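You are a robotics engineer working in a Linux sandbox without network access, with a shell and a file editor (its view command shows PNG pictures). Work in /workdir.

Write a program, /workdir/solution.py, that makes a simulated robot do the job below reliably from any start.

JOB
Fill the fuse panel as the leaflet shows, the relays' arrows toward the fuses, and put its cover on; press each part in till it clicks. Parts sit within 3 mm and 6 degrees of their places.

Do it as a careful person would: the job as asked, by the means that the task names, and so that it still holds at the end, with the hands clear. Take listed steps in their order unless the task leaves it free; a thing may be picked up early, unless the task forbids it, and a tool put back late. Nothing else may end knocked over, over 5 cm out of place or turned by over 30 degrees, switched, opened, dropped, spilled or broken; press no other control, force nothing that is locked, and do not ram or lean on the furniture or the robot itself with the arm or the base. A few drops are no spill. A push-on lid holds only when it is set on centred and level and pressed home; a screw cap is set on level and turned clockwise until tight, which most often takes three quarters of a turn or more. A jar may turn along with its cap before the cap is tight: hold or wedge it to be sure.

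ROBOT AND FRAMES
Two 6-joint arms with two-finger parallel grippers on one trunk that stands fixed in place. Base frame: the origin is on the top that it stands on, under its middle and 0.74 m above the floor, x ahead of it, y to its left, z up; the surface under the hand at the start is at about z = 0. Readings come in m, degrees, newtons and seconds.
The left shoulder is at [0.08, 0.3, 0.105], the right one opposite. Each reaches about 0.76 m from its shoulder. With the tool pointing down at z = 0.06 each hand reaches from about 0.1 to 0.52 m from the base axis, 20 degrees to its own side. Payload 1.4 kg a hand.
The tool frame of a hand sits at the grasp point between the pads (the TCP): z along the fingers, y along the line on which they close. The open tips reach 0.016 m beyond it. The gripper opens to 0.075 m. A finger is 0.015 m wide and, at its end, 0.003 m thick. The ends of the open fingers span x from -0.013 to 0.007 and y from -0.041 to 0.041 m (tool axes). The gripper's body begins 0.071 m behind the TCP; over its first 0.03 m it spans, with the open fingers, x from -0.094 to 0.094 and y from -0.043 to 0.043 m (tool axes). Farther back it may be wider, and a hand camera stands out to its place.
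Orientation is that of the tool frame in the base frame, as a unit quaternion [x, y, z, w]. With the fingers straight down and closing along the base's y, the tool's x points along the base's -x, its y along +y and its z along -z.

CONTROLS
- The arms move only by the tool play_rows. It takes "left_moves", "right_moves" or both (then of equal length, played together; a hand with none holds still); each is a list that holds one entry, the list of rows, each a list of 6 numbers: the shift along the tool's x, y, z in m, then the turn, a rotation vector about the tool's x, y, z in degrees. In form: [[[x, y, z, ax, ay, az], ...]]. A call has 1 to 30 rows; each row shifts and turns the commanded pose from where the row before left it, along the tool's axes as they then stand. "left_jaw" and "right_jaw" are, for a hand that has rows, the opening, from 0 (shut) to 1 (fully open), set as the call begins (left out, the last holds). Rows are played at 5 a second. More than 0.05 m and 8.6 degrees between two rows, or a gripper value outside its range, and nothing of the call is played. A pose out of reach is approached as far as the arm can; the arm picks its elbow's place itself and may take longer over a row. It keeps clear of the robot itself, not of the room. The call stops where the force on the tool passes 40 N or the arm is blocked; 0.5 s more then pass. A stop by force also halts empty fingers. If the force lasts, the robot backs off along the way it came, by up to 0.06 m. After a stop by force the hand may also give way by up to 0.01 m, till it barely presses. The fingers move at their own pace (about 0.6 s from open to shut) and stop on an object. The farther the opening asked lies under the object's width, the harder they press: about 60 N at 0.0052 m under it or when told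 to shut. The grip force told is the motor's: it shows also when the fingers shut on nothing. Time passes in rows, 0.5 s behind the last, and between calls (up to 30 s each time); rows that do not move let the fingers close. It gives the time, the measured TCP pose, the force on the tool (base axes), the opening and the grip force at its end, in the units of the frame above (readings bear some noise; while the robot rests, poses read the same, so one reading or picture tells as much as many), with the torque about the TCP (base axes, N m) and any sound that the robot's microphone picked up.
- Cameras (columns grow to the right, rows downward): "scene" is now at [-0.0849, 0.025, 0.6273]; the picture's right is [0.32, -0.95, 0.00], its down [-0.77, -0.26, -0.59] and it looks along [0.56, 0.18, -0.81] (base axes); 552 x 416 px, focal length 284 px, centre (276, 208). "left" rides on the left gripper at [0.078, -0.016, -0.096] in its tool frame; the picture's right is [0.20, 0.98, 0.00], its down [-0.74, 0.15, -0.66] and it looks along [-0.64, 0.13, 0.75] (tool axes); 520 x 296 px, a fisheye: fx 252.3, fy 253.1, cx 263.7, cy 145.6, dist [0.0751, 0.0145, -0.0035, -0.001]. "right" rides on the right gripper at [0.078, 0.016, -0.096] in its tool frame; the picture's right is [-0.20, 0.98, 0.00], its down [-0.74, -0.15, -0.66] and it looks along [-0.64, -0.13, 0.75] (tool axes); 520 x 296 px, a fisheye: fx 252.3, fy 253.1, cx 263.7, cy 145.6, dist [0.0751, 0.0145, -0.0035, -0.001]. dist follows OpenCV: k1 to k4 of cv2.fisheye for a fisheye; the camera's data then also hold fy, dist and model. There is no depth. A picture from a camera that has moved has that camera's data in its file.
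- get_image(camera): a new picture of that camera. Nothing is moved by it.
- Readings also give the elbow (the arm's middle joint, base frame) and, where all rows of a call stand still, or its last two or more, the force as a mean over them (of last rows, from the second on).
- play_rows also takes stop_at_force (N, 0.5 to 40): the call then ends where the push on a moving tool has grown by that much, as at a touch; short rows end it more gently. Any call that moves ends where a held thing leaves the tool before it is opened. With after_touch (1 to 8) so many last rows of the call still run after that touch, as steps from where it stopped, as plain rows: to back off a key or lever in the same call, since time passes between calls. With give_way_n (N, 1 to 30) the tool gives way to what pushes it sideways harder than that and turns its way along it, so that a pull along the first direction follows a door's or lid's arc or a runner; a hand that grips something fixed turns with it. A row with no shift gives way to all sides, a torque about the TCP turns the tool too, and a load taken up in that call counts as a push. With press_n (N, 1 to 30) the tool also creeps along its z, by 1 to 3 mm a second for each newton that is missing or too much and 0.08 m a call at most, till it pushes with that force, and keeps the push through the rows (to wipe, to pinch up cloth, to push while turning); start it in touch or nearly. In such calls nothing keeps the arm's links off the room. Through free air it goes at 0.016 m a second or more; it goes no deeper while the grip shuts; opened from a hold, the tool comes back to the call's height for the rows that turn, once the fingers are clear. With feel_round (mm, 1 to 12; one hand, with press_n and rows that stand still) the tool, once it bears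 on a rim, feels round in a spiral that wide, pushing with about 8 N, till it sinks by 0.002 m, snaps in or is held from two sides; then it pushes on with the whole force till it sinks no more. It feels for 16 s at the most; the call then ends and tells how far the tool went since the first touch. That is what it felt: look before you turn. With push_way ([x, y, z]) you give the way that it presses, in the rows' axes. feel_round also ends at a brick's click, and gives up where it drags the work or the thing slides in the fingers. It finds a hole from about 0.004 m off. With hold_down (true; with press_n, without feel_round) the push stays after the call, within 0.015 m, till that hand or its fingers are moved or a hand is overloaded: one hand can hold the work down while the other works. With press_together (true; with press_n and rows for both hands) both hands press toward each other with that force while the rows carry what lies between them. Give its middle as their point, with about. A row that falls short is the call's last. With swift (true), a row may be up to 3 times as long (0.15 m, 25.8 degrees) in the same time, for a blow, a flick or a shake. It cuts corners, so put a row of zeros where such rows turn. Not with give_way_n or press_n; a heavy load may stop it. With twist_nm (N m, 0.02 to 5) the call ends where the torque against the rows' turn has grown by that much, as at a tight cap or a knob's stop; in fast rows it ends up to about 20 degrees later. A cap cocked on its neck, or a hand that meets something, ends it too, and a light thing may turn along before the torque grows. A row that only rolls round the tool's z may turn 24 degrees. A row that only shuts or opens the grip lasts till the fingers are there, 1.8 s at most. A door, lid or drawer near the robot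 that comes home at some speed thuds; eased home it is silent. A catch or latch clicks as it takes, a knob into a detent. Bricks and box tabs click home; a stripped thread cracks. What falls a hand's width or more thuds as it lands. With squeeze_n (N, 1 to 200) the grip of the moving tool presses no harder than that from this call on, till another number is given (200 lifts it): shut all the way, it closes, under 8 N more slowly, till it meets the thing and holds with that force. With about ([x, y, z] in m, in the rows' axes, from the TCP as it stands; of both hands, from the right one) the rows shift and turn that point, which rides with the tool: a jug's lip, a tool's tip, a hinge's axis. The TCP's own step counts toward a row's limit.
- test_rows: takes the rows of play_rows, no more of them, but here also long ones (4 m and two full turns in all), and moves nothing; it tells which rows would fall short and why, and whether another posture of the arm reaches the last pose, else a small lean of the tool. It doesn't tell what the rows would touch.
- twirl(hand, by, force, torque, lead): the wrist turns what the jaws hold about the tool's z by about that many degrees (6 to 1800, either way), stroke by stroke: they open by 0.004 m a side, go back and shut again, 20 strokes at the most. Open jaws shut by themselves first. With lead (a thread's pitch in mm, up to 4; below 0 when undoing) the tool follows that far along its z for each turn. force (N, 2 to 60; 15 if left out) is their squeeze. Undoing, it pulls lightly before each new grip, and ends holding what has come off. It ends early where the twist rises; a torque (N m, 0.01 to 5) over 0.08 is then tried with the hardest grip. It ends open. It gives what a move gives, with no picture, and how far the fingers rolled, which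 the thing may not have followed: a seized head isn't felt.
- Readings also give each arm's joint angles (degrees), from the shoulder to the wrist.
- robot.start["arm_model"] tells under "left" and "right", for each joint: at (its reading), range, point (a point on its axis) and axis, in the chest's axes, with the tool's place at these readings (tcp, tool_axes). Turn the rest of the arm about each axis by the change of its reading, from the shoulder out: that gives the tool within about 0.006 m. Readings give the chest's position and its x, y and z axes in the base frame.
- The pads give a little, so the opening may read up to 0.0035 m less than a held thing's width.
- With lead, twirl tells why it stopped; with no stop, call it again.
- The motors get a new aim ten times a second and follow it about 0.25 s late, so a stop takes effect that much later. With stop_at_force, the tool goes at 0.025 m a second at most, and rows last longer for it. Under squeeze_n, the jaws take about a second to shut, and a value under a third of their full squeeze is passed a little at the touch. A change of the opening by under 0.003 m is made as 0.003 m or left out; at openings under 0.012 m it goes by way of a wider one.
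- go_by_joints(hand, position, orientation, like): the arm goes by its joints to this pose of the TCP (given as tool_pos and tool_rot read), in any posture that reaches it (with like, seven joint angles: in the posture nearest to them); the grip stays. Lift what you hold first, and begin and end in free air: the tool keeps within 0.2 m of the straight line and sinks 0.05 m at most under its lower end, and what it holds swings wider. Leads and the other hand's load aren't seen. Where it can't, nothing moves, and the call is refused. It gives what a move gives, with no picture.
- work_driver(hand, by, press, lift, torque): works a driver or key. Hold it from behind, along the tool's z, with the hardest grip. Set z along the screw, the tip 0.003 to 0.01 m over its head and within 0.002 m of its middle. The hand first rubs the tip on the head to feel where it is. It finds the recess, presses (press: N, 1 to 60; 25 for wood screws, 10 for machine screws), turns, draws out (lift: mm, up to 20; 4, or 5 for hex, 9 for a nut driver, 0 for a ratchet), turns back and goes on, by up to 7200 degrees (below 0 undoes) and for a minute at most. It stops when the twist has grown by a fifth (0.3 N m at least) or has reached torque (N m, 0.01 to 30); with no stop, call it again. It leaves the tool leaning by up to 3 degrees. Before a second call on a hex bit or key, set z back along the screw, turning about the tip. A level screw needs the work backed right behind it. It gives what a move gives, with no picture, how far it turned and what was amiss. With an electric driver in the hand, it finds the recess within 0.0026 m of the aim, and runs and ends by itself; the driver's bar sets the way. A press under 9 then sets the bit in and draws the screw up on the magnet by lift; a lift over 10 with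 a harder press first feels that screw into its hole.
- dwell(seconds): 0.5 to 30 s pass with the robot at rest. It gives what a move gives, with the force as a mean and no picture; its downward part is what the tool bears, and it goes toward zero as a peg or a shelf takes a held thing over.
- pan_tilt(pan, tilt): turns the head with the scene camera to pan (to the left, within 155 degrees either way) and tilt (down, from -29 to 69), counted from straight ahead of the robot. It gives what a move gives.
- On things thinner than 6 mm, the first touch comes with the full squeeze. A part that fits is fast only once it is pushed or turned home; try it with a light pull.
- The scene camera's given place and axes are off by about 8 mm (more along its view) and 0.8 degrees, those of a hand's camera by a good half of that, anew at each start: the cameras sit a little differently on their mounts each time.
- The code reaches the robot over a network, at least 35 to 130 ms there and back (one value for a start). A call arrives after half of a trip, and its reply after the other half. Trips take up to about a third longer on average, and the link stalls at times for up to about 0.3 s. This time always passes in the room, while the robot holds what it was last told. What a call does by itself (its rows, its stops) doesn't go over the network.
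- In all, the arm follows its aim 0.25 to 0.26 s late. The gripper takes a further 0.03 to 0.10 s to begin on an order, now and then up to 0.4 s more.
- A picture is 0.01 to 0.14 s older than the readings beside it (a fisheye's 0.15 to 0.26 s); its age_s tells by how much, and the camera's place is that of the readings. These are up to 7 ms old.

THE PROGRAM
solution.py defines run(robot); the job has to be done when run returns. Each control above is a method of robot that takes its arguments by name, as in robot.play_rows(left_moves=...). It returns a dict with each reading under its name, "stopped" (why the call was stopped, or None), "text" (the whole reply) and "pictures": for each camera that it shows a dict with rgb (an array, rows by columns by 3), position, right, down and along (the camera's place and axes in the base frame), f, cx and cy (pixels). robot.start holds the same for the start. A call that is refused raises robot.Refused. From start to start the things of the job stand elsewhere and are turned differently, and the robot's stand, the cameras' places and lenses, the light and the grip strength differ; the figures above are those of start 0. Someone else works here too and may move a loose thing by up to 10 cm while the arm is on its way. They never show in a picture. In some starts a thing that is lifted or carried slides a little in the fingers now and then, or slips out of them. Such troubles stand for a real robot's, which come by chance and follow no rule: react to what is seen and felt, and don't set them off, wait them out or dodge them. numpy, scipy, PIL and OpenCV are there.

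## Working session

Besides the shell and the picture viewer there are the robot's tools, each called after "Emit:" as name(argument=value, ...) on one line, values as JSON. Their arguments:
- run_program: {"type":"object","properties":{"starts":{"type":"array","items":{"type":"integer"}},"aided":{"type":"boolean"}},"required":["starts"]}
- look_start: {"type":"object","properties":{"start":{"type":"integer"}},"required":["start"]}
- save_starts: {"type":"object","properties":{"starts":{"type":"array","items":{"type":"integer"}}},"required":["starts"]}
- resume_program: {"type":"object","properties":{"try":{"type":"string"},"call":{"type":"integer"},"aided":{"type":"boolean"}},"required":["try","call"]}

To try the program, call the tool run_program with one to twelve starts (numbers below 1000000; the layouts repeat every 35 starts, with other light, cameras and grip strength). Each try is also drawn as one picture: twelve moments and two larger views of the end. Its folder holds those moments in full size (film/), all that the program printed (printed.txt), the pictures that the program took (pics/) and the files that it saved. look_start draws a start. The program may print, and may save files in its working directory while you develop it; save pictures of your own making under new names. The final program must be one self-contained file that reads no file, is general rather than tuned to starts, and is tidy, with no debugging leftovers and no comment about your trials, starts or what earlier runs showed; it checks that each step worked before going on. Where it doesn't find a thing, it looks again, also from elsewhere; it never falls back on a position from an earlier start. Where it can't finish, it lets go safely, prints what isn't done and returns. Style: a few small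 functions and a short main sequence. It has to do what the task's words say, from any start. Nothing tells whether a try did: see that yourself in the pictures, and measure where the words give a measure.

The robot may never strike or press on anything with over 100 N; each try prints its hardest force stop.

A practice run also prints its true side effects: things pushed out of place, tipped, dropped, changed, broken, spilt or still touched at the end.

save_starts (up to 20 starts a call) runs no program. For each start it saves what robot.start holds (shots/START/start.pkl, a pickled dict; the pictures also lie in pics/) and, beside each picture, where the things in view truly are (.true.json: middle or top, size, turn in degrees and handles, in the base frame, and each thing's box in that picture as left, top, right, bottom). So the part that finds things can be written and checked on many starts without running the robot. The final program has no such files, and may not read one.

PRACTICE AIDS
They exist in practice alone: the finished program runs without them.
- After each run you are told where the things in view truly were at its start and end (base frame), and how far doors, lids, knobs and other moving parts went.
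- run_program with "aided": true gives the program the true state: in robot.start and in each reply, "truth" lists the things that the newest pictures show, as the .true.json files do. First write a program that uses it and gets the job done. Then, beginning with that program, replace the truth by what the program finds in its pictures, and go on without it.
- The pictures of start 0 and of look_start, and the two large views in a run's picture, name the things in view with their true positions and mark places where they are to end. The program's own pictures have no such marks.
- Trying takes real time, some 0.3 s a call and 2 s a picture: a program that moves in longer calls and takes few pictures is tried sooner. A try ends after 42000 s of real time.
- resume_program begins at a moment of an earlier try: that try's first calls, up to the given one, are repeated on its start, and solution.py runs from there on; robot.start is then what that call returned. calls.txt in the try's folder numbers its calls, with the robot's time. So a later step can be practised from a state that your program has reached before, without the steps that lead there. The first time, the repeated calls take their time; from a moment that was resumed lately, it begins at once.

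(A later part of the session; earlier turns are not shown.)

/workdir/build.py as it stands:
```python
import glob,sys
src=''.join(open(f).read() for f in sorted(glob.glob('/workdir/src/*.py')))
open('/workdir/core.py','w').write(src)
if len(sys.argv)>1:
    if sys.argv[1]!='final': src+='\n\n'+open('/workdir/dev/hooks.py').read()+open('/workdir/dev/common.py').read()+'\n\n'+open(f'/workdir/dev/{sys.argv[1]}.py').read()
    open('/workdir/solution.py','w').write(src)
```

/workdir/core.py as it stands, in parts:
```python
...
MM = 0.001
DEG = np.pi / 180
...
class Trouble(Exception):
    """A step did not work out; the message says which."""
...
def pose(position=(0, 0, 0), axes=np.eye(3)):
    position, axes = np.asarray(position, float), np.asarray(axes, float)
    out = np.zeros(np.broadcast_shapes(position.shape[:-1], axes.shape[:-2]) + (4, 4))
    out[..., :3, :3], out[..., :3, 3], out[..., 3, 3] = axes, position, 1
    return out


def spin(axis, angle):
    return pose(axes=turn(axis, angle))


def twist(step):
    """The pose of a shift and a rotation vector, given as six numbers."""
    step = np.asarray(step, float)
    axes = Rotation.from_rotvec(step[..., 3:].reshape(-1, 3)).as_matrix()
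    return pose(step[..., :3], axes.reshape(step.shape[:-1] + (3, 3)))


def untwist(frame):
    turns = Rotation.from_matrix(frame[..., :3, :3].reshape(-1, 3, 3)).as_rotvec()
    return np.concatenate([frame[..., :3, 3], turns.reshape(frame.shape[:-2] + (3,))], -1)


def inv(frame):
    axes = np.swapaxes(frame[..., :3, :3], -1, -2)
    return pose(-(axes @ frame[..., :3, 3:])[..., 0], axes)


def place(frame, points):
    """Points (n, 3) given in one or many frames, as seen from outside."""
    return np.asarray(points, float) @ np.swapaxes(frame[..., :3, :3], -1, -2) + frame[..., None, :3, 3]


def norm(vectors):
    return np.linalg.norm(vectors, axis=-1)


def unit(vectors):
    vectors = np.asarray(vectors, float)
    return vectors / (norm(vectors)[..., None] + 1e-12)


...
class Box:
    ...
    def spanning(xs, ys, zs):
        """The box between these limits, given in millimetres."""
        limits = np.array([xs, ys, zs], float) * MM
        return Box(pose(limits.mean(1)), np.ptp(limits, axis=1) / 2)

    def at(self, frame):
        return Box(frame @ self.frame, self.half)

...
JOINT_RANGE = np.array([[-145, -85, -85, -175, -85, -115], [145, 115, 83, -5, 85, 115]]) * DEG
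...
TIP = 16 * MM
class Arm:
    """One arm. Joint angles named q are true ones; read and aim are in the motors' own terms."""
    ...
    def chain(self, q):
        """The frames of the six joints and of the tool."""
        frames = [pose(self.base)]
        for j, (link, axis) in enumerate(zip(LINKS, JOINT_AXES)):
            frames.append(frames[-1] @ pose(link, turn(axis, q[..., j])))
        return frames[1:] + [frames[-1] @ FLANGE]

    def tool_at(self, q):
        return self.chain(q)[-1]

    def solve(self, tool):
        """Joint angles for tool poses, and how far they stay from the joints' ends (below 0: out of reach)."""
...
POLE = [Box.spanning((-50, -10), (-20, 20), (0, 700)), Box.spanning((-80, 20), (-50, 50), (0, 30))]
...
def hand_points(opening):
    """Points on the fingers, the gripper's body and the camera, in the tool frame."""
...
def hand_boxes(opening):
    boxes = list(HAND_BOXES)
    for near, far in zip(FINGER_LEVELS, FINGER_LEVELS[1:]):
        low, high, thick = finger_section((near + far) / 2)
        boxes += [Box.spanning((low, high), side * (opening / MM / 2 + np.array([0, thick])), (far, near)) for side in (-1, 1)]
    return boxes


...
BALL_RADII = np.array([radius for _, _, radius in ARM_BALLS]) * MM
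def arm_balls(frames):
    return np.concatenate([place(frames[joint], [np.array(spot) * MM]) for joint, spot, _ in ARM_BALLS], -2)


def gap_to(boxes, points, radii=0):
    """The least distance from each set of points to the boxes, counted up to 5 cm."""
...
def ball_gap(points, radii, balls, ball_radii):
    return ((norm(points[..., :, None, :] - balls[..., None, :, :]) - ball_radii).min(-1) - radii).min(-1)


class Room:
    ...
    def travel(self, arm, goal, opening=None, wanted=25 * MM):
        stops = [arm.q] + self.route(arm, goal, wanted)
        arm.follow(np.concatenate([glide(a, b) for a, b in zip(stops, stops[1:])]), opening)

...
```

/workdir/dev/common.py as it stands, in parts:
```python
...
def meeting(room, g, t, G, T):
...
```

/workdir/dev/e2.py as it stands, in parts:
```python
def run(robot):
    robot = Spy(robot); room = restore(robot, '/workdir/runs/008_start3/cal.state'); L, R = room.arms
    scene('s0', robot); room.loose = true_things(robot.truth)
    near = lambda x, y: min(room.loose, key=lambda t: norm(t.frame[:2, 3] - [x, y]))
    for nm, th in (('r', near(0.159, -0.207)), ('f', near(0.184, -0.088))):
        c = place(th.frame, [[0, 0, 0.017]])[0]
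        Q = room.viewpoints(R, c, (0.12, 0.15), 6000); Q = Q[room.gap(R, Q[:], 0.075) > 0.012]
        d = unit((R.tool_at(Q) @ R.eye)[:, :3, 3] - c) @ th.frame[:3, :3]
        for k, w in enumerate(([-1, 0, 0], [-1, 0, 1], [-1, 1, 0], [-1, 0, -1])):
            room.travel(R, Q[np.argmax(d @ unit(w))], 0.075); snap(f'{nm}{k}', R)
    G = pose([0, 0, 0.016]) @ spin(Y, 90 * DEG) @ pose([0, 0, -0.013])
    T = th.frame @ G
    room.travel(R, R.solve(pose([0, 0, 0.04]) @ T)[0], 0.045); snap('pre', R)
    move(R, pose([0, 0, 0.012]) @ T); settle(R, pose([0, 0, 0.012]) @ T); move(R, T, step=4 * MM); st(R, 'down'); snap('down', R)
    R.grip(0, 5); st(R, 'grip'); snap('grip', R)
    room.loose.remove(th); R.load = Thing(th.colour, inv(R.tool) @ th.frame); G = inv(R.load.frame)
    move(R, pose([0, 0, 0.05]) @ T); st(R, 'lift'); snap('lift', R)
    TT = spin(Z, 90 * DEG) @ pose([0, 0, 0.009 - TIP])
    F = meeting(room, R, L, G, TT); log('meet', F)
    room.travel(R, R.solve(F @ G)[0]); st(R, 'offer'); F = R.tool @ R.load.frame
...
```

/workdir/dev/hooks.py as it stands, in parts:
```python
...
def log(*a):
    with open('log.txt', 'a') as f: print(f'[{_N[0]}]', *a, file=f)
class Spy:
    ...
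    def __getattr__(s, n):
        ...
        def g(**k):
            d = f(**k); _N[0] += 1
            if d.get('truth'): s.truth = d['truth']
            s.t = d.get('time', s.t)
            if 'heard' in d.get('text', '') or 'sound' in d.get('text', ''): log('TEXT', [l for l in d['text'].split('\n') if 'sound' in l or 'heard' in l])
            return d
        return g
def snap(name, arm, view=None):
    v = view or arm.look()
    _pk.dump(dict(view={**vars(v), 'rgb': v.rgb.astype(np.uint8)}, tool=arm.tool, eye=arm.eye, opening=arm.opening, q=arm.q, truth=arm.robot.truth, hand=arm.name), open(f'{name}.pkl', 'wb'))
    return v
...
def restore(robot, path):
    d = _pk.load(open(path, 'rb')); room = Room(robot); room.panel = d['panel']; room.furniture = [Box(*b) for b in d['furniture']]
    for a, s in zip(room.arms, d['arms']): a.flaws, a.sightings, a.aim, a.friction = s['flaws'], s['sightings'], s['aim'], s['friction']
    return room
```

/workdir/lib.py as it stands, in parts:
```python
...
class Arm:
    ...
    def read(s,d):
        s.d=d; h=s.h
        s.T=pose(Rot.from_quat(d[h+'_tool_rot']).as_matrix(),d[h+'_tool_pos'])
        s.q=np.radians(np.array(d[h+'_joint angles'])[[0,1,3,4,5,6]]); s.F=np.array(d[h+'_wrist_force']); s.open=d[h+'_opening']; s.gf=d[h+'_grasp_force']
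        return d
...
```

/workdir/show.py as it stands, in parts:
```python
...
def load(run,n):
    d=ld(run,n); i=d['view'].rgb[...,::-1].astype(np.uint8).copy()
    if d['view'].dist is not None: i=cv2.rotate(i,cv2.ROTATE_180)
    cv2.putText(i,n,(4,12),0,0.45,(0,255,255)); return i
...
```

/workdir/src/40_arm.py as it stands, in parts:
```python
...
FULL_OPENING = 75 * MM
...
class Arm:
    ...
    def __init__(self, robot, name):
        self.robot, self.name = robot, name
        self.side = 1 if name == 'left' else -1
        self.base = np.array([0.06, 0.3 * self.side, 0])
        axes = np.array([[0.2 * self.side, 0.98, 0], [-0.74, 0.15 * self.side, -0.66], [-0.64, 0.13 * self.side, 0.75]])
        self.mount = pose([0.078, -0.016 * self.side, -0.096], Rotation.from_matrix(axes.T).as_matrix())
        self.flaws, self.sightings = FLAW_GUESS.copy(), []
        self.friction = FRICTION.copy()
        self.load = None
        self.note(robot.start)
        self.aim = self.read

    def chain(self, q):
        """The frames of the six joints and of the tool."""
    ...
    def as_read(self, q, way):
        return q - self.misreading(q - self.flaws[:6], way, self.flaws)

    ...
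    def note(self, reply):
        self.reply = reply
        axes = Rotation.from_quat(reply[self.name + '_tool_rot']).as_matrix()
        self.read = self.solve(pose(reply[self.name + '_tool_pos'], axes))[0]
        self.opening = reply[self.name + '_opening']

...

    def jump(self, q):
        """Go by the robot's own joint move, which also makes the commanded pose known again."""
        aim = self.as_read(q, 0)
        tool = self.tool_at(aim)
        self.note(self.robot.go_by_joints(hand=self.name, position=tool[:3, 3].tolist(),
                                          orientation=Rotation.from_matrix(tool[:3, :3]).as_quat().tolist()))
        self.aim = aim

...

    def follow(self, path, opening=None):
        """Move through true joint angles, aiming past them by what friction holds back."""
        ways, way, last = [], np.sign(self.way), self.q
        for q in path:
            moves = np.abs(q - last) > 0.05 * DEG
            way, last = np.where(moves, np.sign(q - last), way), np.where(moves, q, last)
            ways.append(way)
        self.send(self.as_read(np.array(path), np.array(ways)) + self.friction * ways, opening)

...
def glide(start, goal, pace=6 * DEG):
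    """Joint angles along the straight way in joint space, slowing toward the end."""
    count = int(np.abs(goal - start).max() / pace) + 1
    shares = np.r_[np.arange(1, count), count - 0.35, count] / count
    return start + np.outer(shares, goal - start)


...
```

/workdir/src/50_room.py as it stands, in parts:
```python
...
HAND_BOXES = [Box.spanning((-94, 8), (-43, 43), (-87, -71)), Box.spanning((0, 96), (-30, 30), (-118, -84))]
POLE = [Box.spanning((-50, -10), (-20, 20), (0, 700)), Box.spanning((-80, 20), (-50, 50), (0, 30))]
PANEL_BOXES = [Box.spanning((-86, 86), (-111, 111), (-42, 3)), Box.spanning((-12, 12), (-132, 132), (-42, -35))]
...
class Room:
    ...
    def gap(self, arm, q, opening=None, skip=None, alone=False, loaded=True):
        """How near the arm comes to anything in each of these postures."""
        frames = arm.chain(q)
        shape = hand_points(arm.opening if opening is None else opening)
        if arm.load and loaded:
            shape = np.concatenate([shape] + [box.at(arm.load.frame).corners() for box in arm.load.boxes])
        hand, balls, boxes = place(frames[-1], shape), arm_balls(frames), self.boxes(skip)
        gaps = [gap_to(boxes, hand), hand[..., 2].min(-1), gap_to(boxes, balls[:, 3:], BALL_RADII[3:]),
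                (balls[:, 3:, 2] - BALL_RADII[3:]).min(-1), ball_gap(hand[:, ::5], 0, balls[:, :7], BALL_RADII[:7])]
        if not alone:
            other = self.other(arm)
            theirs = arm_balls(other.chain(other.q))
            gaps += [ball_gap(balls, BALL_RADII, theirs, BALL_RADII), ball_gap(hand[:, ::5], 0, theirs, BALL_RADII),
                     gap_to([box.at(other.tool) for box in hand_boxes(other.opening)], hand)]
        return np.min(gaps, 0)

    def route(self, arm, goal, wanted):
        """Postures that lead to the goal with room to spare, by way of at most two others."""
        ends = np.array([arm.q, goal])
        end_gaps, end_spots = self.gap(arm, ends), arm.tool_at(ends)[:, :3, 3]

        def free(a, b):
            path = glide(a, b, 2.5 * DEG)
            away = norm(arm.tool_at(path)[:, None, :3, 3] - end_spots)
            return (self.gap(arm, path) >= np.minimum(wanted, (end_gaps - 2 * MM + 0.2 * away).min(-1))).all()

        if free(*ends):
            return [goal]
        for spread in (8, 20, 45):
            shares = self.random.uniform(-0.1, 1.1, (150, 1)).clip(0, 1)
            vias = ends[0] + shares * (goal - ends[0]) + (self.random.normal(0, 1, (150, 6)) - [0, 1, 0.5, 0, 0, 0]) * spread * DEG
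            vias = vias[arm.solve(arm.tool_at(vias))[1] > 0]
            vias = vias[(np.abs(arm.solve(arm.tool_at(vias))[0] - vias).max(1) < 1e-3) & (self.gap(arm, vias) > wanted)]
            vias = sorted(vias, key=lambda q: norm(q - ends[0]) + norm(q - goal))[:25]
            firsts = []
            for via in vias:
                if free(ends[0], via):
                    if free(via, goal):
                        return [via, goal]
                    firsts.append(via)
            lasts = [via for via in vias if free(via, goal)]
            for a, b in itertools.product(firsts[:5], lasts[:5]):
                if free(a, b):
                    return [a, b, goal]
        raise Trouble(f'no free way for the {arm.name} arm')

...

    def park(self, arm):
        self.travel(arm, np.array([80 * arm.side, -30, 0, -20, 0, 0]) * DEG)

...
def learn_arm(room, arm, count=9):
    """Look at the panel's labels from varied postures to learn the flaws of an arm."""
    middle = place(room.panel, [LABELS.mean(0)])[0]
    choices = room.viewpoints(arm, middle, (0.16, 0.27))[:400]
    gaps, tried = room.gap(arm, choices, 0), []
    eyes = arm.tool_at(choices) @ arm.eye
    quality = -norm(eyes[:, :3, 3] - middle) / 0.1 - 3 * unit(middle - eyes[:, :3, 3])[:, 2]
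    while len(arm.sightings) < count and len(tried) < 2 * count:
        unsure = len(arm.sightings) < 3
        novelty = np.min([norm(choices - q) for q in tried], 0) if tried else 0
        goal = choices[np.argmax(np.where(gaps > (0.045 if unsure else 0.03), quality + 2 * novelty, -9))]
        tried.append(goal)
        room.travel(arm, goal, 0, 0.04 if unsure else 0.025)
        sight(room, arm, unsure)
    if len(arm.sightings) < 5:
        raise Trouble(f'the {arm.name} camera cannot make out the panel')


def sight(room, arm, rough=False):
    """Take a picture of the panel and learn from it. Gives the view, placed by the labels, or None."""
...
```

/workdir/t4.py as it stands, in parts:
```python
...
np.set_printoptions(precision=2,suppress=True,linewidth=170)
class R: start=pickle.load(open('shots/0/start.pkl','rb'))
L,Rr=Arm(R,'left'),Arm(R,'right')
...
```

View /workdir/v/a.png

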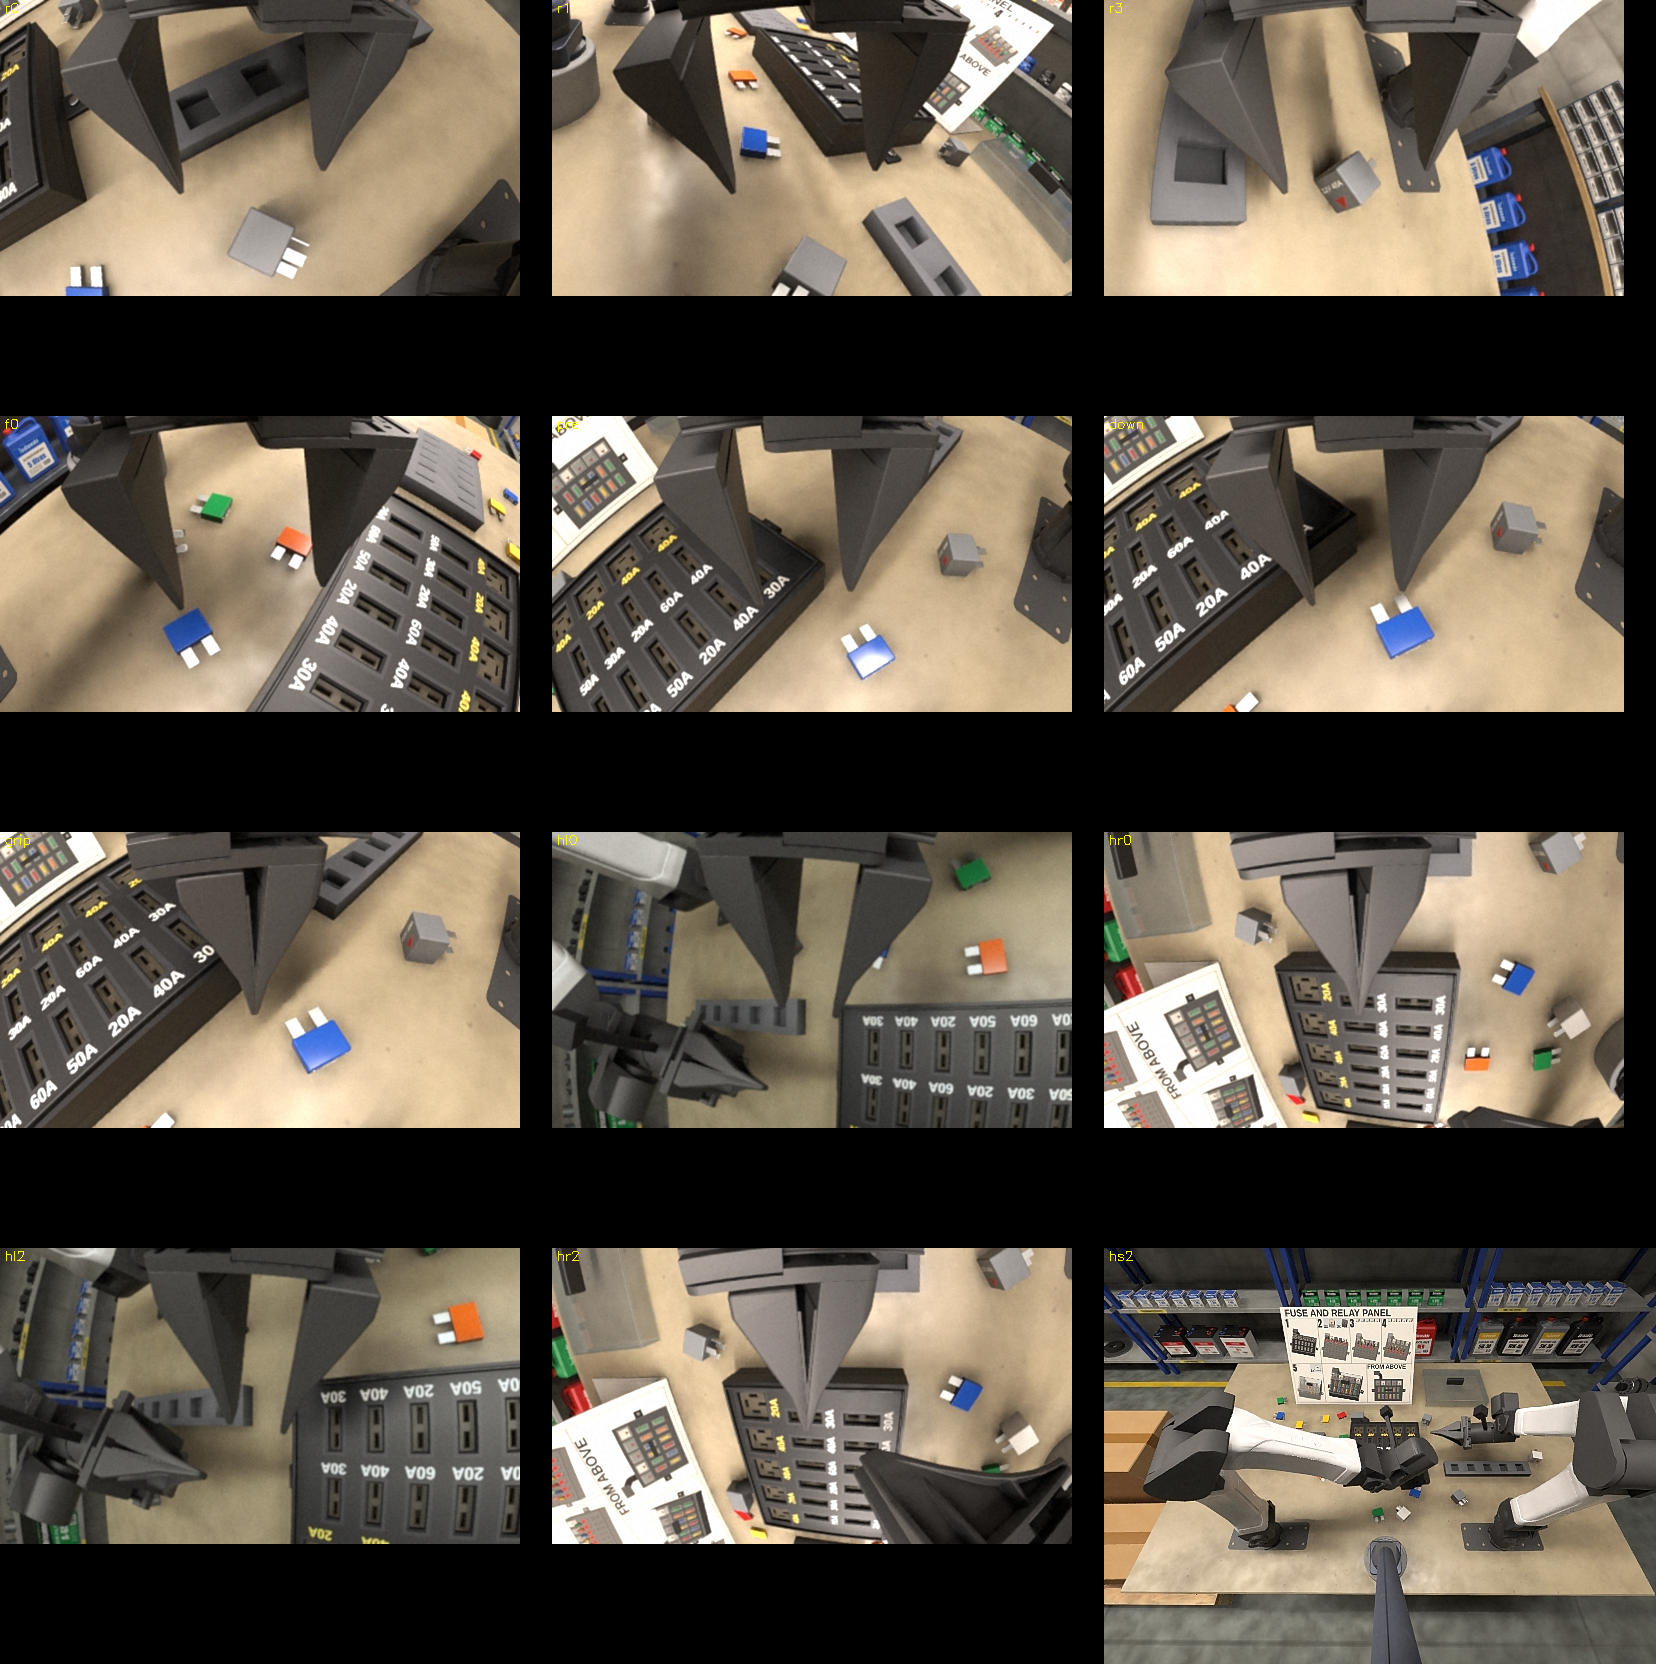

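```bash
cd /workdir; sed -n 66,84p runs/009_start3/calls.txt | cut -c1-200; python3 - <<'E'
s=open('dev/hooks.py').read()
a=s.index("            if 'heard'"); b=s.index("            return d\n")
s=s[:a]+'''            odd = [l for l in d.get('text', '').split('\\n') if l.strip() and not l.startswith(('time:', 'left_', 'right_', 'chest', 'head pan')) and 'joints allow' not in l]
            if n != 'get_image' and (odd or d.get('stopped')): log('TEXT', n, d.get('stopped'), odd)
'''+s[b:]
s+='''_send = Arm.send
def _logsend(a, aims, *r, **k):
    _send(a, aims, *r, **k)
    if np.abs(a.aim - a.read).max() > 3 * DEG: log('LEAN', a.name, len(aims), (a.aim - a.read) / DEG, a.read / DEG)
Arm.send = _logsend
'''
open('dev/hooks.py','w').write(s)
s=open('dev/e2.py').read()
s=s.replace("    G = pose([0, 0, 0.016]) @ spin(Y, 90","    return\n    G = pose([0, 0, 0.016]) @ spin(Y, 90").replace("; snap(f'{nm}{k}', R)","; log(R.read / DEG)")
open('dev/e2b.py','w').write(s)
E
python3 build.py e2b
```

```text
66 166.7 s get_image
67 171.6 s play_rows
68 171.7 s get_image
69 177.1 s play_rows
70 177.2 s get_image
71 182.8 s play_rows
72 182.9 s get_image
73 187.4 s play_rows
74 187.5 s get_image
75 195.1 s play_rows
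76 197.7 s play_rows
77 197.8 s get_image
78 207.9 s play_rows
79 211.2 s play_rows
80 211.3 s get_image
81 214.8 s play_rows
82 214.9 s get_image
83 217.7 s play_rows
84 217.8 s get_image
```

Emit:
resume_program(try="008_start3", call=67, aided=true)

```text
start 3: the program ran to its end; ended at 226 s after 12 calls; force stops 0; side effects: none; picture: runs/010_start3/film.png
truly, at the start (base frame, m): fifty amp fuse middle [0.477, 0.153, 0.005], turned 30.0 degrees; thirty amp fuse middle [0.545, 0.377, 0.005], turned -72.0 degrees; twenty amp fuse middle [0.427, 0.284, 0.005], turned -90.0 degrees; sixty amp fuse middle [0.47, 0.373, 0.005], turned 84.0 degrees; forty amp fuse middle [0.234, 0.184, 0.005], turned -134.0 degrees; thirty amp fuse middle [0.367, 0.133, 0.005], turned -170.0 degrees; sixty amp fuse middle [0.184, -0.088, 0.005], turned -21.0 degrees; fifty amp fuse middle [0.391, 0.455, 0.005], turned 164.0 degrees; twenty amp fuse middle [0.455, 0.21, 0.005], turned 88.0 degrees; forty amp fuse middle [0.202, 0.021, 0.005], turned -86.0 degrees; thirty amp fuse middle [0.115, 0.018, 0.005], turned -164.0 degrees; grey relay middle [0.159, -0.207, 0.014], turned -145.0 degrees; white relay middle [0.117, -0.045, 0.014], turned 45.0 degrees; grey relay middle [0.395, -0.384, 0.014], turned -80.0 degrees; grey relay middle [0.439, -0.142, 0.014], turned 155.0 degrees; white relay middle [0.299, -0.462, 0.014], turned -13.0 degrees
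truly, at the end (base frame, m): fifty amp fuse middle [0.477, 0.153, 0.005], turned 30.0 degrees; thirty amp fuse middle [0.545, 0.377, 0.005], turned -72.0 degrees; twenty amp fuse middle [0.427, 0.284, 0.005], turned -90.0 degrees; sixty amp fuse middle [0.47, 0.373, 0.005], turned 84.0 degrees; forty amp fuse middle [0.234, 0.184, 0.005], turned -134.0 degrees; thirty amp fuse middle [0.367, 0.133, 0.005], turned -170.0 degrees; sixty amp fuse middle [0.184, -0.088, 0.005], turned -21.0 degrees; twenty amp fuse middle [0.455, 0.21, 0.005], turned 88.0 degrees; forty amp fuse middle [0.202, 0.021, 0.005], turned -86.0 degrees; thirty amp fuse middle [0.115, 0.018, 0.005], turned -164.0 degrees; grey relay middle [0.159, -0.207, 0.014], turned -145.0 degrees; white relay middle [0.117, -0.045, 0.014], turned 45.0 degrees; grey relay middle [0.395, -0.384, 0.014], turned -80.0 degrees; white relay middle [0.299, -0.462, 0.014], turned -13.0 degrees; clear cover middle [0.601, -0.26, 0.028], turned -91.0 degrees; fuse panel leaflet middle [0.621, 0.111, 0.133], turned -90.0 degrees
```

```bash
cd /workdir; cat runs/010_start3/log.txt | cut -c1-400
```

```text
[2] [  9.26   0.15  40.76 -26.71  13.6  -28.13]
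[3] TEXT play_rows None ["right hand out of reach, approached as far as the arm can: row 21 (row 21: the arm would meet the robot's body; short by 0.006 m and 3.0 degrees)"]
[3] LEAN right 17 [13.1   1.09  8.88 -2.36 -7.66  5.04] [ 75.32 -18.95  44.7  -33.24 -19.63  -2.47]
[3] [ 75.32 -18.95  44.7  -33.24 -19.63  -2.47]
[4] LEAN right 15 [  9.54   2.02   2.8    0.96 -10.79   6.19] [ 32.5  -15.07  42.73 -22.73  30.09  76.21]
[4] [ 32.5  -15.07  42.73 -22.73  30.09  76.21]
[6] LEAN right 31 [  8.45   0.53  -2.8   -0.13 -13.06  -0.6 ] [ -1.78   3.27  43.42 -12.28  19.19 -90.14]
[6] [ -1.78   3.27  43.42 -12.28  19.19 -90.14]
[8] LEAN right 29 [13.99  3.31 10.87 -4.84 -7.76  3.25] [ 73.91   9.33  18.37 -27.31  -8.05  58.53]
[8] [ 73.91   9.33  18.37 -27.31  -8.05  58.53]
[9] LEAN right 11 [12.4   2.59  6.01 -0.75 -9.27  3.82] [ 47.74   1.89  23.42 -23.8   26.39 103.23]
[9] [ 47.74   1.89  23.42 -23.8   26.39 103.23]
[10] LEAN right 8 [13.99  3.08  9.22 -2.86 -9.9   1.46] [ 60.71   8.56  14.21 -15.34  11.19 102.99]
[10] [ 60.71   8.56  14.21 -15.34  11.19 102.99]
[12] LEAN right 37 [12.43 -1.09  7.2  -3.12 -8.19  6.11] [  53.79  -20.8    43.07  -42.41  -14.39 -105.14]
[12] [  53.79  -20.8    43.07  -42.41  -14.39 -105.14]
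```

```bash
cd /workdir; cat > dev/e3.py <<'E'
def probe(robot, a, goal, n=30):
    aims = np.linspace(a.aim, goal, n + 1); T = a.tool_at(aims); rows = untwist(inv(T[:-1]) @ T[1:]); rows[:, 3:] /= DEG
    try: d = robot._r.test_rows(**{a.name + '_moves': [rows.tolist()]})
    except robot.Refused as e: return aims, 'REF ' + str(e), None
    return aims, d['text'], {k: v for k, v in d.items() if k not in ('text', 'truth')}
def run(robot):
    robot = Spy(robot); room = restore(robot, '/workdir/runs/008_start3/cal.state'); L, R = room.arms
    rng = np.random.default_rng(0); out = []
    room.travel(R, np.array([20, 0, 10, -20, 0, 0]) * DEG, 0.03)
    Q = rng.uniform(*JOINT_RANGE, (6000, 6)); Q = Q[(R.solve(R.tool_at(Q))[1] > 0) & (np.abs(R.solve(R.tool_at(Q))[0] - Q).max(1) < 1e-3)]
    T = R.tool_at(Q); H = place(T, hand_points(0.03)); B = arm_balls(R.chain(Q))
    own = ball_gap(H[:, ::3], 0, B[:, :7], BALL_RADII[:7]); pole = np.minimum(gap_to(POLE, H), gap_to(POLE, B, BALL_RADII)); low = H[..., 2].min(-1)
    for sel in ((own < 0.01) & (low > -0.02), (pole < 0.01) & (low > -0.02), (low < 0) & (low > -0.05) & (own > 0.05)):
        for q in Q[sel][:60]: out.append(('body', L.aim, *probe(robot, R, q)))
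    log(len(out), out[0][3:], out[70][3:], out[130][3:])
    G = pose([0, 0, 0.016]) @ spin(Y, 90 * DEG) @ pose([0, 0, -0.013]); TT = spin(Z, 90 * DEG) @ pose([0, 0, 0.009 - TIP])
    F = meeting(room, R, L, G, TT)
    room.travel(R, R.solve(F @ G)[0], 0.029); F = R.tool_at(R.aim) @ inv(G)
    room.travel(L, L.solve(F @ TT @ pose([0, 0, -0.07]))[0], 0.025)
    for k in range(80):
        T = F @ TT @ twist(np.r_[0, 0, 0.03, 0, 0, 0] + (k > 0) * np.r_[rng.normal(0, 0.01 + 0.02 * (k > 40), 3), rng.normal(0, 0.25, 3)])
        q, r = L.solve(T)
        if r > 0: out.append(('hand', R.aim, *probe(robot, L, q)))
        if k == 0: log(out[-1][3:])
    _pk.dump(out, open('probe.pk', 'wb'))
E
python3 build.py e3
```

```text
(no output)
```

Emit:
resume_program(try="008_start3", call=67)

```text
start 3: the program ran to its end; ended at 216 s after 253 calls; force stops 0; side effects: none; picture: runs/011_start3/film.png
truly, at the start (base frame, m): fifty amp fuse middle [0.477, 0.153, 0.005], turned 30.0 degrees; thirty amp fuse middle [0.545, 0.377, 0.005], turned -72.0 degrees; twenty amp fuse middle [0.427, 0.284, 0.005], turned -90.0 degrees; sixty amp fuse middle [0.47, 0.373, 0.005], turned 84.0 degrees; forty amp fuse middle [0.234, 0.184, 0.005], turned -134.0 degrees; thirty amp fuse middle [0.367, 0.133, 0.005], turned -170.0 degrees; sixty amp fuse middle [0.184, -0.088, 0.005], turned -21.0 degrees; fifty amp fuse middle [0.391, 0.455, 0.005], turned 164.0 degrees; twenty amp fuse middle [0.455, 0.21, 0.005], turned 88.0 degrees; forty amp fuse middle [0.202, 0.021, 0.005], turned -86.0 degrees; thirty amp fuse middle [0.115, 0.018, 0.005], turned -164.0 degrees; grey relay middle [0.159, -0.207, 0.014], turned -145.0 degrees; white relay middle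 [0.117, -0.045, 0.014], turned 45.0 degrees; grey relay middle [0.395, -0.384, 0.014], turned -80.0 degrees; grey relay middle [0.439, -0.142, 0.014], turned 155.0 degrees; white relay middle [0.299, -0.462, 0.014], turned -13.0 degrees
truly, at the end (base frame, m): fifty amp fuse middle [0.477, 0.153, 0.005], turned 30.0 degrees; thirty amp fuse middle [0.545, 0.377, 0.005], turned -72.0 degrees; twenty amp fuse middle [0.427, 0.284, 0.005], turned -90.0 degrees; sixty amp fuse middle [0.47, 0.373, 0.005], turned 84.0 degrees; forty amp fuse middle [0.234, 0.184, 0.005], turned -134.0 degrees; thirty amp fuse middle [0.367, 0.133, 0.005], turned -170.0 degrees; twenty amp fuse middle [0.183, 0.41, 0.005], turned 25.0 degrees; sixty amp fuse middle [0.184, -0.088, 0.005], turned -21.0 degrees; fifty amp fuse middle [0.391, 0.455, 0.005], turned 164.0 degrees; twenty amp fuse middle [0.455, 0.21, 0.005], turned 88.0 degrees; forty amp fuse middle [0.202, 0.021, 0.005], turned -86.0 degrees; thirty amp fuse middle [0.115, 0.018, 0.005], turned -164.0 degrees; grey relay middle [0.159, -0.207, 0.014], turned -145.0 degrees; white relay middle [0.117, -0.045, 0.014], turned 45.0 degrees; grey relay middle [0.439, -0.142, 0.014], turned 155.0 degrees; clear cover middle [0.601, -0.26, 0.028], turned -91.0 degrees
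```

```bash
cd /workdir; cat runs/011_start3/log.txt | cut -c1-2500
```

```text
[1] 172 ("right hand would fall short: row 18, 19, 20, 21, 22, 23, 24, 25, 26, 27, 28, 29, 30 (row 18: the arm would meet the robot's body; short by 0.014 m and 4.0 degrees; no clear posture reaches the last pose from here)", {'stopped': None, 'right hand would fall short': "row 18, 19, 20, 21, 22, 23, 24, 25, 26, 27, 28, 29, 30 (row 18: the arm would meet the robot's body; short by 0.014 m and 4.0 degrees; no clear posture reaches the last pose from here)", 'pictures': {}}) ("right hand would fall short: row 25, 26, 27, 28, 29, 30 (row 25: the arm would meet the robot's body; short by 0.015 m and 4.0 degrees; no clear posture reaches the last pose from here)", {'stopped': None, 'right hand would fall short': "row 25, 26, 27, 28, 29, 30 (row 25: the arm would meet the robot's body; short by 0.015 m and 4.0 degrees; no clear posture reaches the last pose from here)", 'pictures': {}}) ('every row is in reach', {'stopped': None, 'every row is in reach': '', 'pictures': {}})
[4] ('every row is in reach', {'stopped': None, 'every row is in reach': '', 'pictures': {}})
```

```bash
cd /workdir; cat > t5.py <<'E'
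from core import *
import pickle,re,collections
np.set_printoptions(precision=0,suppress=True,linewidth=170)
class R0: start=pickle.load(open('shots/0/start.pkl','rb'))
L,R=Arm(R0,'left'),Arm(R0,'right')
O=pickle.load(open('runs/011_start3/probe.pk','rb'))
print(collections.Counter((o[0],re.sub(r'[\d.]+,? ?','',o[3])[:110]) for o in O))
def gaps(a,q):
    T=a.tool_at(q); H=place(T,hand_points(0.03)); B=arm_balls(a.chain(q))
    d=norm(H[:,:,None]-B[:,None,:7])-BALL_RADII[:7]
    return np.array([d[...,:2].min((1,2)),d[...,2:].min((1,2)),gap_to(POLE,H),gap_to(POLE,B,BALL_RADII),H[...,2].min(-1)]).T*1000
rows=[];okmin=[]
for o in O:
    m=re.search(r'\(row (\d+): (.*?);',o[3]); k=int(m[1]) if m else 31
    if o[0]=='body':
        g=gaps(R,o[2]); okmin.append(g[:k].min(0))
        if m: rows.append(np.r_[g[k],o[2][k]/DEG])
    else:
        q=o[2]; H=place(L.tool_at(q),hand_points(0.025)); g=gap_to([b.at(R.tool_at(o[1])) for b in hand_boxes(0.029)],H)*1000
        if m: print('hand fail',g[k-1:k+1],m[2][:30],end=' | ')
        else: print('ok',g.min().round(),end=' | ')
rows=np.array(rows); print(); print(np.min(okmin,0))
own=rows[:,:2].min(1)<rows[:,2:4].min(1)
print('own',np.sort(rows[own,:2].min(1))); print('pole',np.sort(rows[~own,2:4].min(1)))
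print(rows[np.argsort(-rows[:,:4].min(1))[:14]])
print(gaps(R,np.array([[75.32,-18.95,44.7,-33.24,-19.63,-2.47]])*DEG))
E
python3 t5.py
```

```text
Counter({('body', "right hand would fall short: row (row : the arm would meet the robot's body; short by m and degrees; no clear "): 75, ('hand', 'every row is in reach'): 66, ('body', 'every row is in reach'): 63, ('body', 'right hand would fall short: row (row : the arm would meet the other arm; short by m and degrees; no clear pos'): 18, ('body', "right hand would fall short: row (row : the arm would meet the robot's body; short by m and degrees; another p"): 12, ('hand', "left hand would fall short: row (row : the arm would meet the robot's body; short by m and degrees; another po"): 6, ('hand', "left hand would fall short: row (row : the arm would meet the robot's body; short by m and degrees; no clear p"): 5, ('body', 'right hand would fall short: row (row : the arm would meet the other arm; short by m and degrees; another post'): 4})
ok -2.0 | ok -2.0 | ok -3.0 | ok -2.0 | ok -2.0 | ok 6.0 | ok -2.0 | ok -2.0 | ok -2.0 | hand fail [32. 29.] the arm would meet the robot's | hand fail [17. 14.] the arm would meet the robot's | ok -2.0 | hand fail [22. 19.] the arm would meet the robot's | ok -1.0 | ok 4.0 | hand fail [46. 43.] the arm would meet the robot's | ok -5.0 | ok -2.0 | ok -5.0 | ok -4.0 | ok -1.0 | ok -4.0 | ok -4.0 | ok -2.0 | ok -4.0 | hand fail [28. 25.] the arm would meet the robot's | ok -2.0 | ok -2.0 | ok -1.0 | ok -3.0 | ok -1.0 | ok -2.0 | ok -2.0 | ok -2.0 | ok -2.0 | ok -1.0 | hand fail [7. 5.] the arm would meet the robot's | hand fail [44. 41.] the arm would meet the robot's | ok -2.0 | ok -2.0 | ok 14.0 | ok 31.0 | ok 3.0 | ok -2.0 | ok -2.0 | ok 9.0 | ok -2.0 | ok 18.0 | ok -13.0 | ok -11.0 | ok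 24.0 | hand fail [26. 22.] the arm would meet the robot's | ok -5.0 | ok -4.0 | ok -5.0 | ok 18.0 | ok 16.0 | ok -4.0 | ok 5.0 | ok 5.0 | ok -5.0 | ok -5.0 | ok -4.0 | ok -5.0 | ok -2.0 | hand fail [34. 32.] the arm would meet the robot's | ok -1.0 | hand fail [25. 22.] the arm would meet the robot's | ok -4.0 | ok -1.0 | ok -5.0 | ok -1.0 | hand fail [47. 44.] the arm would meet the robot's | ok -2.0 | ok 5.0 | ok 16.0 | ok 8.0 | 
[-25. -35. -20. -49. -53.]
own [-25. -25. -25. -23. -23. -22. -22. -21. -20. -13. -11. -11. -10.  -8.  -8.  -8.  -8.  -6.  -4.  -4.  -3.  -3.  -3.  -3.  -1.  -0.   0.   1.   1.   1.   1.   2.   3.
   3.   4.   5.   6.   6.   6.   6.   8.   9.  10.  16.  23.  28.  46.  46.  47.]
pole [-50. -36. -31. -25. -21. -19. -19. -18. -17. -17. -16. -16. -16. -15. -14. -14. -11. -11.  -8.  -7.  -5.  -1.   2.   3.  12.  12.  13.  15.  16.  17.  18.  19.  23.
  24.  25.  25.  25.  26.  27.  33.  46.  50.  50.  50.  50.  50.  50.  50.  50.  50.  50.  50.  50.  50.  50.  50.  50.  50.  50.  50.]
[[ 393.  331.   50.   50.  275.   74.    2.    8.  -97.   -8.  -60.]
 [ 370.  178.   50.   50.  182.   83.   47.  -33.  -75.  -69.   66.]
 [ 547.  310.   50.   50.  158.   82.   54.  -33. -141.   22.  -17.]
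 [ 423.  315.   50.   50.  302.   83.   11.  -12.  -98.  -23.    9.]
 [ 290.  147.   50.   50.   99.   83.   36.  -28.  -15.  -17.   47.]
 [ 544.  316.   50.   50.  273.   80.   41.  -39. -116.  -38.  -15.]
 [ 520.  328.   50.   50.   37.   86.   58.  -37.  -98.   -5.    9.]
 [ 374.  288.   50.   50.   14.   83.   40.  -14.  -60.   14.   55.]
 [ 491.  322.   50.   50.  103.   76.   48.  -27. -101.   13.  -41.]
 [ 315.  289.   50.   50.  218.   83.   -0.   10.  -90.  -21.   12.]
 [ 450.  243.   50.   50.   94.   84.   62.  -42.  -92.  -46.   60.]
 [ 523.  319.   50.   50.   99.   73.   56.  -24. -119.   10.  -75.]
 [ 509.  293.   50.   50.  227.   78.   51.  -31. -123.   56.   75.]
 [ 510.  312.   50.   50.  332.   81.   32.  -37. -102.  -20.   51.]]
[[ 5. 14. 50. 50. 46.]]
```

```bash
cd /workdir; cat >> t5.py <<'E'
print('----')
rows=[]
for o in O:
    m=re.search(r'\(row (\d+): (.*?);',o[3])
    if m and 'body' in m[2]:
        a=R if o[0]=='body' else L; k=int(m[1]); q=o[2][k]
        B=arm_balls(a.chain(q[None]))[0]; H=place(a.tool_at(q),hand_points(0.03))
        rows.append(np.r_[gaps(a,q[None])[0],q/DEG,a.tool_at(q)[:3,3]*1000,(norm(B[12:,None]-B[None,:7])-BALL_RADII[:7]-BALL_RADII[12:,None]).min()*1000,(norm(H[:,None]-B[None,7:11])-BALL_RADII[7:11]).min()*1000])
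rows=np.array(rows); print(rows[np.argsort(-rows[:,:4].min(1))[:30]])
E
python3 t5.py | sed -n '/----/,$p'
```

```text
----
[[ 327.  275.   50.   50.  -39.   72.   30.   25. -103.   59.   62.   89.  189.   27.  158.  132.]
 [ 374.  288.   50.   50.   14.   83.   40.  -14.  -60.   14.   55.  126.  248.   36.  162.  153.]
 [  47.   57.   50.   50.  -12. -117.    4.   77.  -74.   75.  -82.  160. -484.   60.   22.   49.]
 [  72.   88.   50.   46.    3.   94.    8.   59.  -41.   59.  -72. -113. -169.   60.   67.   74.]
 [  46.   94.   50.   50.  -42.   93.    8.   71.  -64.  -49.   88.  208. -172.   -8.   36.  104.]
 [  46.   75.   50.   50.  -48. -120.  -12.   69.  -47.   58.  110.  100. -469.   -7.   27.  126.]
 [  67.   41.   44.   40.   97. -108.  -13.   42.  -30.   47.  -21.  136.  101.  121.  118.   88.]
 [  67.   48.   40.   36.   84. -104.  -15.   41.  -32.   37.  -25.  125.   96.  108.  125.  102.]
 [  55.   40.   35.   37.   85. -105.  -16.   45.  -40.   46.  -21.  137.   86.  109.  120.   99.]
 [ 190.  204.   33.   50.  -20.   79.   -1.   52.  -82.   27.   89.   90.   38.    3.  107.  174.]
 [  78.   40.   33.   36.  111. -111.  -12.   38.  -25.   48.  -19.  125.   96.  136.  124.   83.]
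 [  34.   42.   32.   43.   80. -107.  -17.   52.  -53.   55.  -20.  143.   78.  104.  109.  100.]
 [  87.   44.   39.   31.  112. -109.  -11.   37.  -22.   45.  -22.  129.  102.  136.  125.   83.]
 [  28.   67.   50.   50.  -55.  -28.   37.   48.  -22.  -22.   63.   66. -415.   -1.   58.  106.]
 [  85.   61.   35.   27.  101. -103.  -14.   38.  -33.   41.  -27.  139.   83.  125.  134.   97.]
 [  94.   89.   27.   50.   26.   65.    5.   39.  -53.   39.  -30.   58.  -19.   51.  138.  116.]
 [ 110.  105.   25.   50.    6.   64.    4.   43.  -54.   32.  -46.   62.  -33.   29.  130.  126.]
 [ 110.  105.   25.   50.    6.   64.    4.   43.  -54.   32.  -46.   62.  -33.   29.  130.  126.]
 [ 149.  149.   25.   50.   24.   70.   16.   65. -150.   52.  -90.   24.   56.   75.   68.   84.]
 [  49.   65.   50.   24.  -43.   88.   35.   45.  -18.   31.  -53.  -54. -213.   22.   75.   93.]
 [  23.   64.   50.   50.   -6.  -76.    7.   48.  -23.   44.   71.  170. -388.   19.   82.  123.]
 [ 198.  205.   23.   50.   33.   72.    8.   39.  -94.   24.  -42.   90.  111.   57.  138.  147.]
 [  88.   84.   25.   19.  -24.   94.    8.   47.  -47.  -25.   45.  146. -108.   -3.  121.  127.]
 [  64.   83.   50.   18.   11.   99.   -3.   44.  -23.  -37.  -86.   99. -139.   32.   95.  126.]
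 [  16.   27.   50.   50.  -17.  -66.   13.   45.  -23.  -16.  -42.   84. -396.    7.   85.  115.]
 [ 162.  158.   16.   33.  -20.   88.    9.   38.  -52.  -16.   64.  151.  -35.    0.  139.  138.]
 [ 102.   58.   15.   35.   61.   86.   14.   17.  -14.   20.   -7.   16.  -79.   83.  159.   97.]
 [ 146.  175.   13.   49.   40.   83.   -6.   51.  -95.   21.  -23.   28.   61.   64.  111.  153.]
 [ 254.  249.   12.   50.   16.   85.   21.   23.  -94.   46.    3.  -19.  160.   68.  159.  140.]
 [ 254.  249.   12.   50.   16.   85.   21.   23.  -94.   46.    3.  -19.  160.   68.  159.  140.]]
```

```bash
cd /workdir; python3 - <<'E'
s=open('src/40_arm.py').read()
a=s.index('    def jump(self'); b=s.index('    def follow(self')
s=s[:a]+'''    def anchor(self):
        """Make the commanded pose known, by a joint move to where the arm already is."""
        tool = self.tool_at(self.read)
        self.aim = self.read
        self.note(self.robot.go_by_joints(hand=self.name, position=tool[:3, 3].tolist(), like=self.reply[self.name + '_joint angles'],
                                          orientation=Rotation.from_matrix(tool[:3, :3]).as_quat().tolist()))
        self.anchored = True

    def rows(self, aims):
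        tools = self.tool_at(aims)
        return untwist(inv(tools[:-1]) @ tools[1:]) / np.repeat([1, DEG], 3)

    def allowed(self, path):
        """Whether the robot itself finds these postures in reach and clear of its body."""
        aims = np.r_[[self.aim], self.as_read(path[np.unique(np.linspace(0, len(path) - 1, 30).round().astype(int))], 0)]
        try:
            return 'fall short' not in self.robot.test_rows(**{self.name + '_moves': [self.rows(aims).tolist()]})['text']
        except self.robot.Refused:
            return False

    def send(self, aims, opening=None, **options):
        """Play the rows that lead the motors' aim through these joint angles."""
        aims = np.r_[[self.aim], aims]
        while True:
            rows = self.rows(aims)
            long = np.flatnonzero((norm(rows[:, :3]) > 0.049) | (norm(rows[:, 3:]) > 8.5))
            if not len(long):
                break
            aims = np.insert(aims, long + 1, (aims[long] + aims[long + 1]) / 2, axis=0)
        if opening is not None:
            options[self.name + '_jaw'] = float(np.clip(opening / FULL_OPENING, 0, 1))
        for first in range(0, len(rows), 30):
            self.note(self.robot.play_rows(**{self.name + '_moves': [rows[first:first + 30].tolist()]}, **options))
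            self.aim = aims[min(first + 30, len(rows))]
            if self.reply['stopped'] or 'out of reach' in self.reply['text']:
                self.aim, self.anchored = self.read, False
                raise Trouble(f'the {self.name} arm was stopped: {self.reply["stopped"] or "out of reach"}')

'''+s[b:]
s=s.replace("        self.aim = self.read\n\n    def chain","        self.aim, self.anchored = self.read, False\n\n    def chain")
open('src/40_arm.py','w').write(s)
s=open('src/50_room.py').read()
a=s.index('    def route(self'); b=s.index('    def park(self')
s=s[:a]+'''    def routes(self, arm, goal, wanted):
        """Lists of postures that lead to the goal with room to spare, the shortest first."""
        start = arm.q
        ends = np.array([start, goal])
        end_gaps, end_spots = self.gap(arm, ends), arm.tool_at(ends)[:, :3, 3]

        def free(a, b):
            path = glide(a, b, 2.5 * DEG)
            away = norm(arm.tool_at(path)[:, None, :3, 3] - end_spots)
            return (self.gap(arm, path) >= np.minimum(wanted, (end_gaps - 2 * MM + 0.2 * away).min(-1))).all()

        if free(start, goal):
            yield [start, goal]
        for spread in (8, 20, 45):
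            shares = self.random.uniform(-0.1, 1.1, (150, 1)).clip(0, 1)
            vias = start + shares * (goal - start) + (self.random.normal(0, 1, (150, 6)) - [0, 1, 0.5, 0, 0, 0]) * spread * DEG
            again, room = arm.solve(arm.tool_at(vias))
            vias = vias[(room > 0) & (norm(again - vias) < 1e-3)]
            vias = sorted(vias[self.gap(arm, vias) > wanted], key=lambda q: norm(q - start) + norm(q - goal))[:25]
            firsts = []
            for via in vias:
                if free(start, via):
                    if free(via, goal):
                        yield [start, via, goal]
                        break
                    firsts.append(via)
            lasts = [via for via in vias if free(via, goal)]
            yield from itertools.islice(([start, a, b, goal] for a in firsts[:5] for b in lasts[:5] if free(a, b)), 1)

    def reach(self, arm, goal, opening=None, wanted=25 * MM, onward=np.zeros((0, 6))):
        """Move to a posture if there is a free way to it and from it onward; tell whether there was."""
        if not arm.anchored:
            arm.anchor()
        for stops in itertools.islice(self.routes(arm, goal, wanted), 3):
            path = np.concatenate([glide(a, b) for a, b in zip(stops, stops[1:])])
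            if arm.allowed(np.r_[path, onward]):
                arm.follow(path, opening)
                return True
        return False

    def travel(self, arm, goal, opening=None):
        if not self.reach(arm, goal, opening) and not self.reach(arm, goal, opening, 10 * MM):
            raise Trouble(f'no free way for the {arm.name} arm')

'''+s[b:]
s=s.replace("room.travel(arm, goal, 0, 0.04 if unsure else 0.025)\n        sight(room, arm, unsure)","if room.reach(arm, goal, 0, 0.04 if unsure else 0.025):\n            sight(room, arm, unsure)")
s=s.replace("ball_gap(hand[:, ::5], 0, balls[:, :7], BALL_RADII[:7])]","ball_gap(hand[:, ::5], 0.01, balls[:, :7], BALL_RADII[:7])]")
s=s.replace("Box.spanning((-50, -10), (-20, 20), (0, 700)), Box.spanning((-80, 20), (-50, 50), (0, 30))","Box.spanning((-75, 10), (-40, 40), (0, 700)), Box.spanning((-85, 25), (-55, 55), (0, 40))")
open('src/50_room.py','w').write(s)
s=open('dev/hooks.py').read()
s=s.replace("s['aim'], s['friction']\n","s['aim'], s['friction']; a.anchored = True\n").replace("if n != 'get_image' and","if n != 'get_image' and 'every row' not in d.get('text', '') and")
open('dev/hooks.py','w').write(s)
s=open('dev/e2.py').read()
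s=s.replace("room.travel(R, Q[np.argmax(d @ unit(w))], 0.075); snap(f'{nm}{k}', R)","any(room.reach(R, q, 0.075) for q in Q[np.argsort(-d @ unit(w))[:5]]); snap(f'{nm}{k}', R)").replace("> 0.012]","> 0.015]")
open('dev/e2.py','w').write(s)
E
python3 build.py e2
```

```text
(no output)
```

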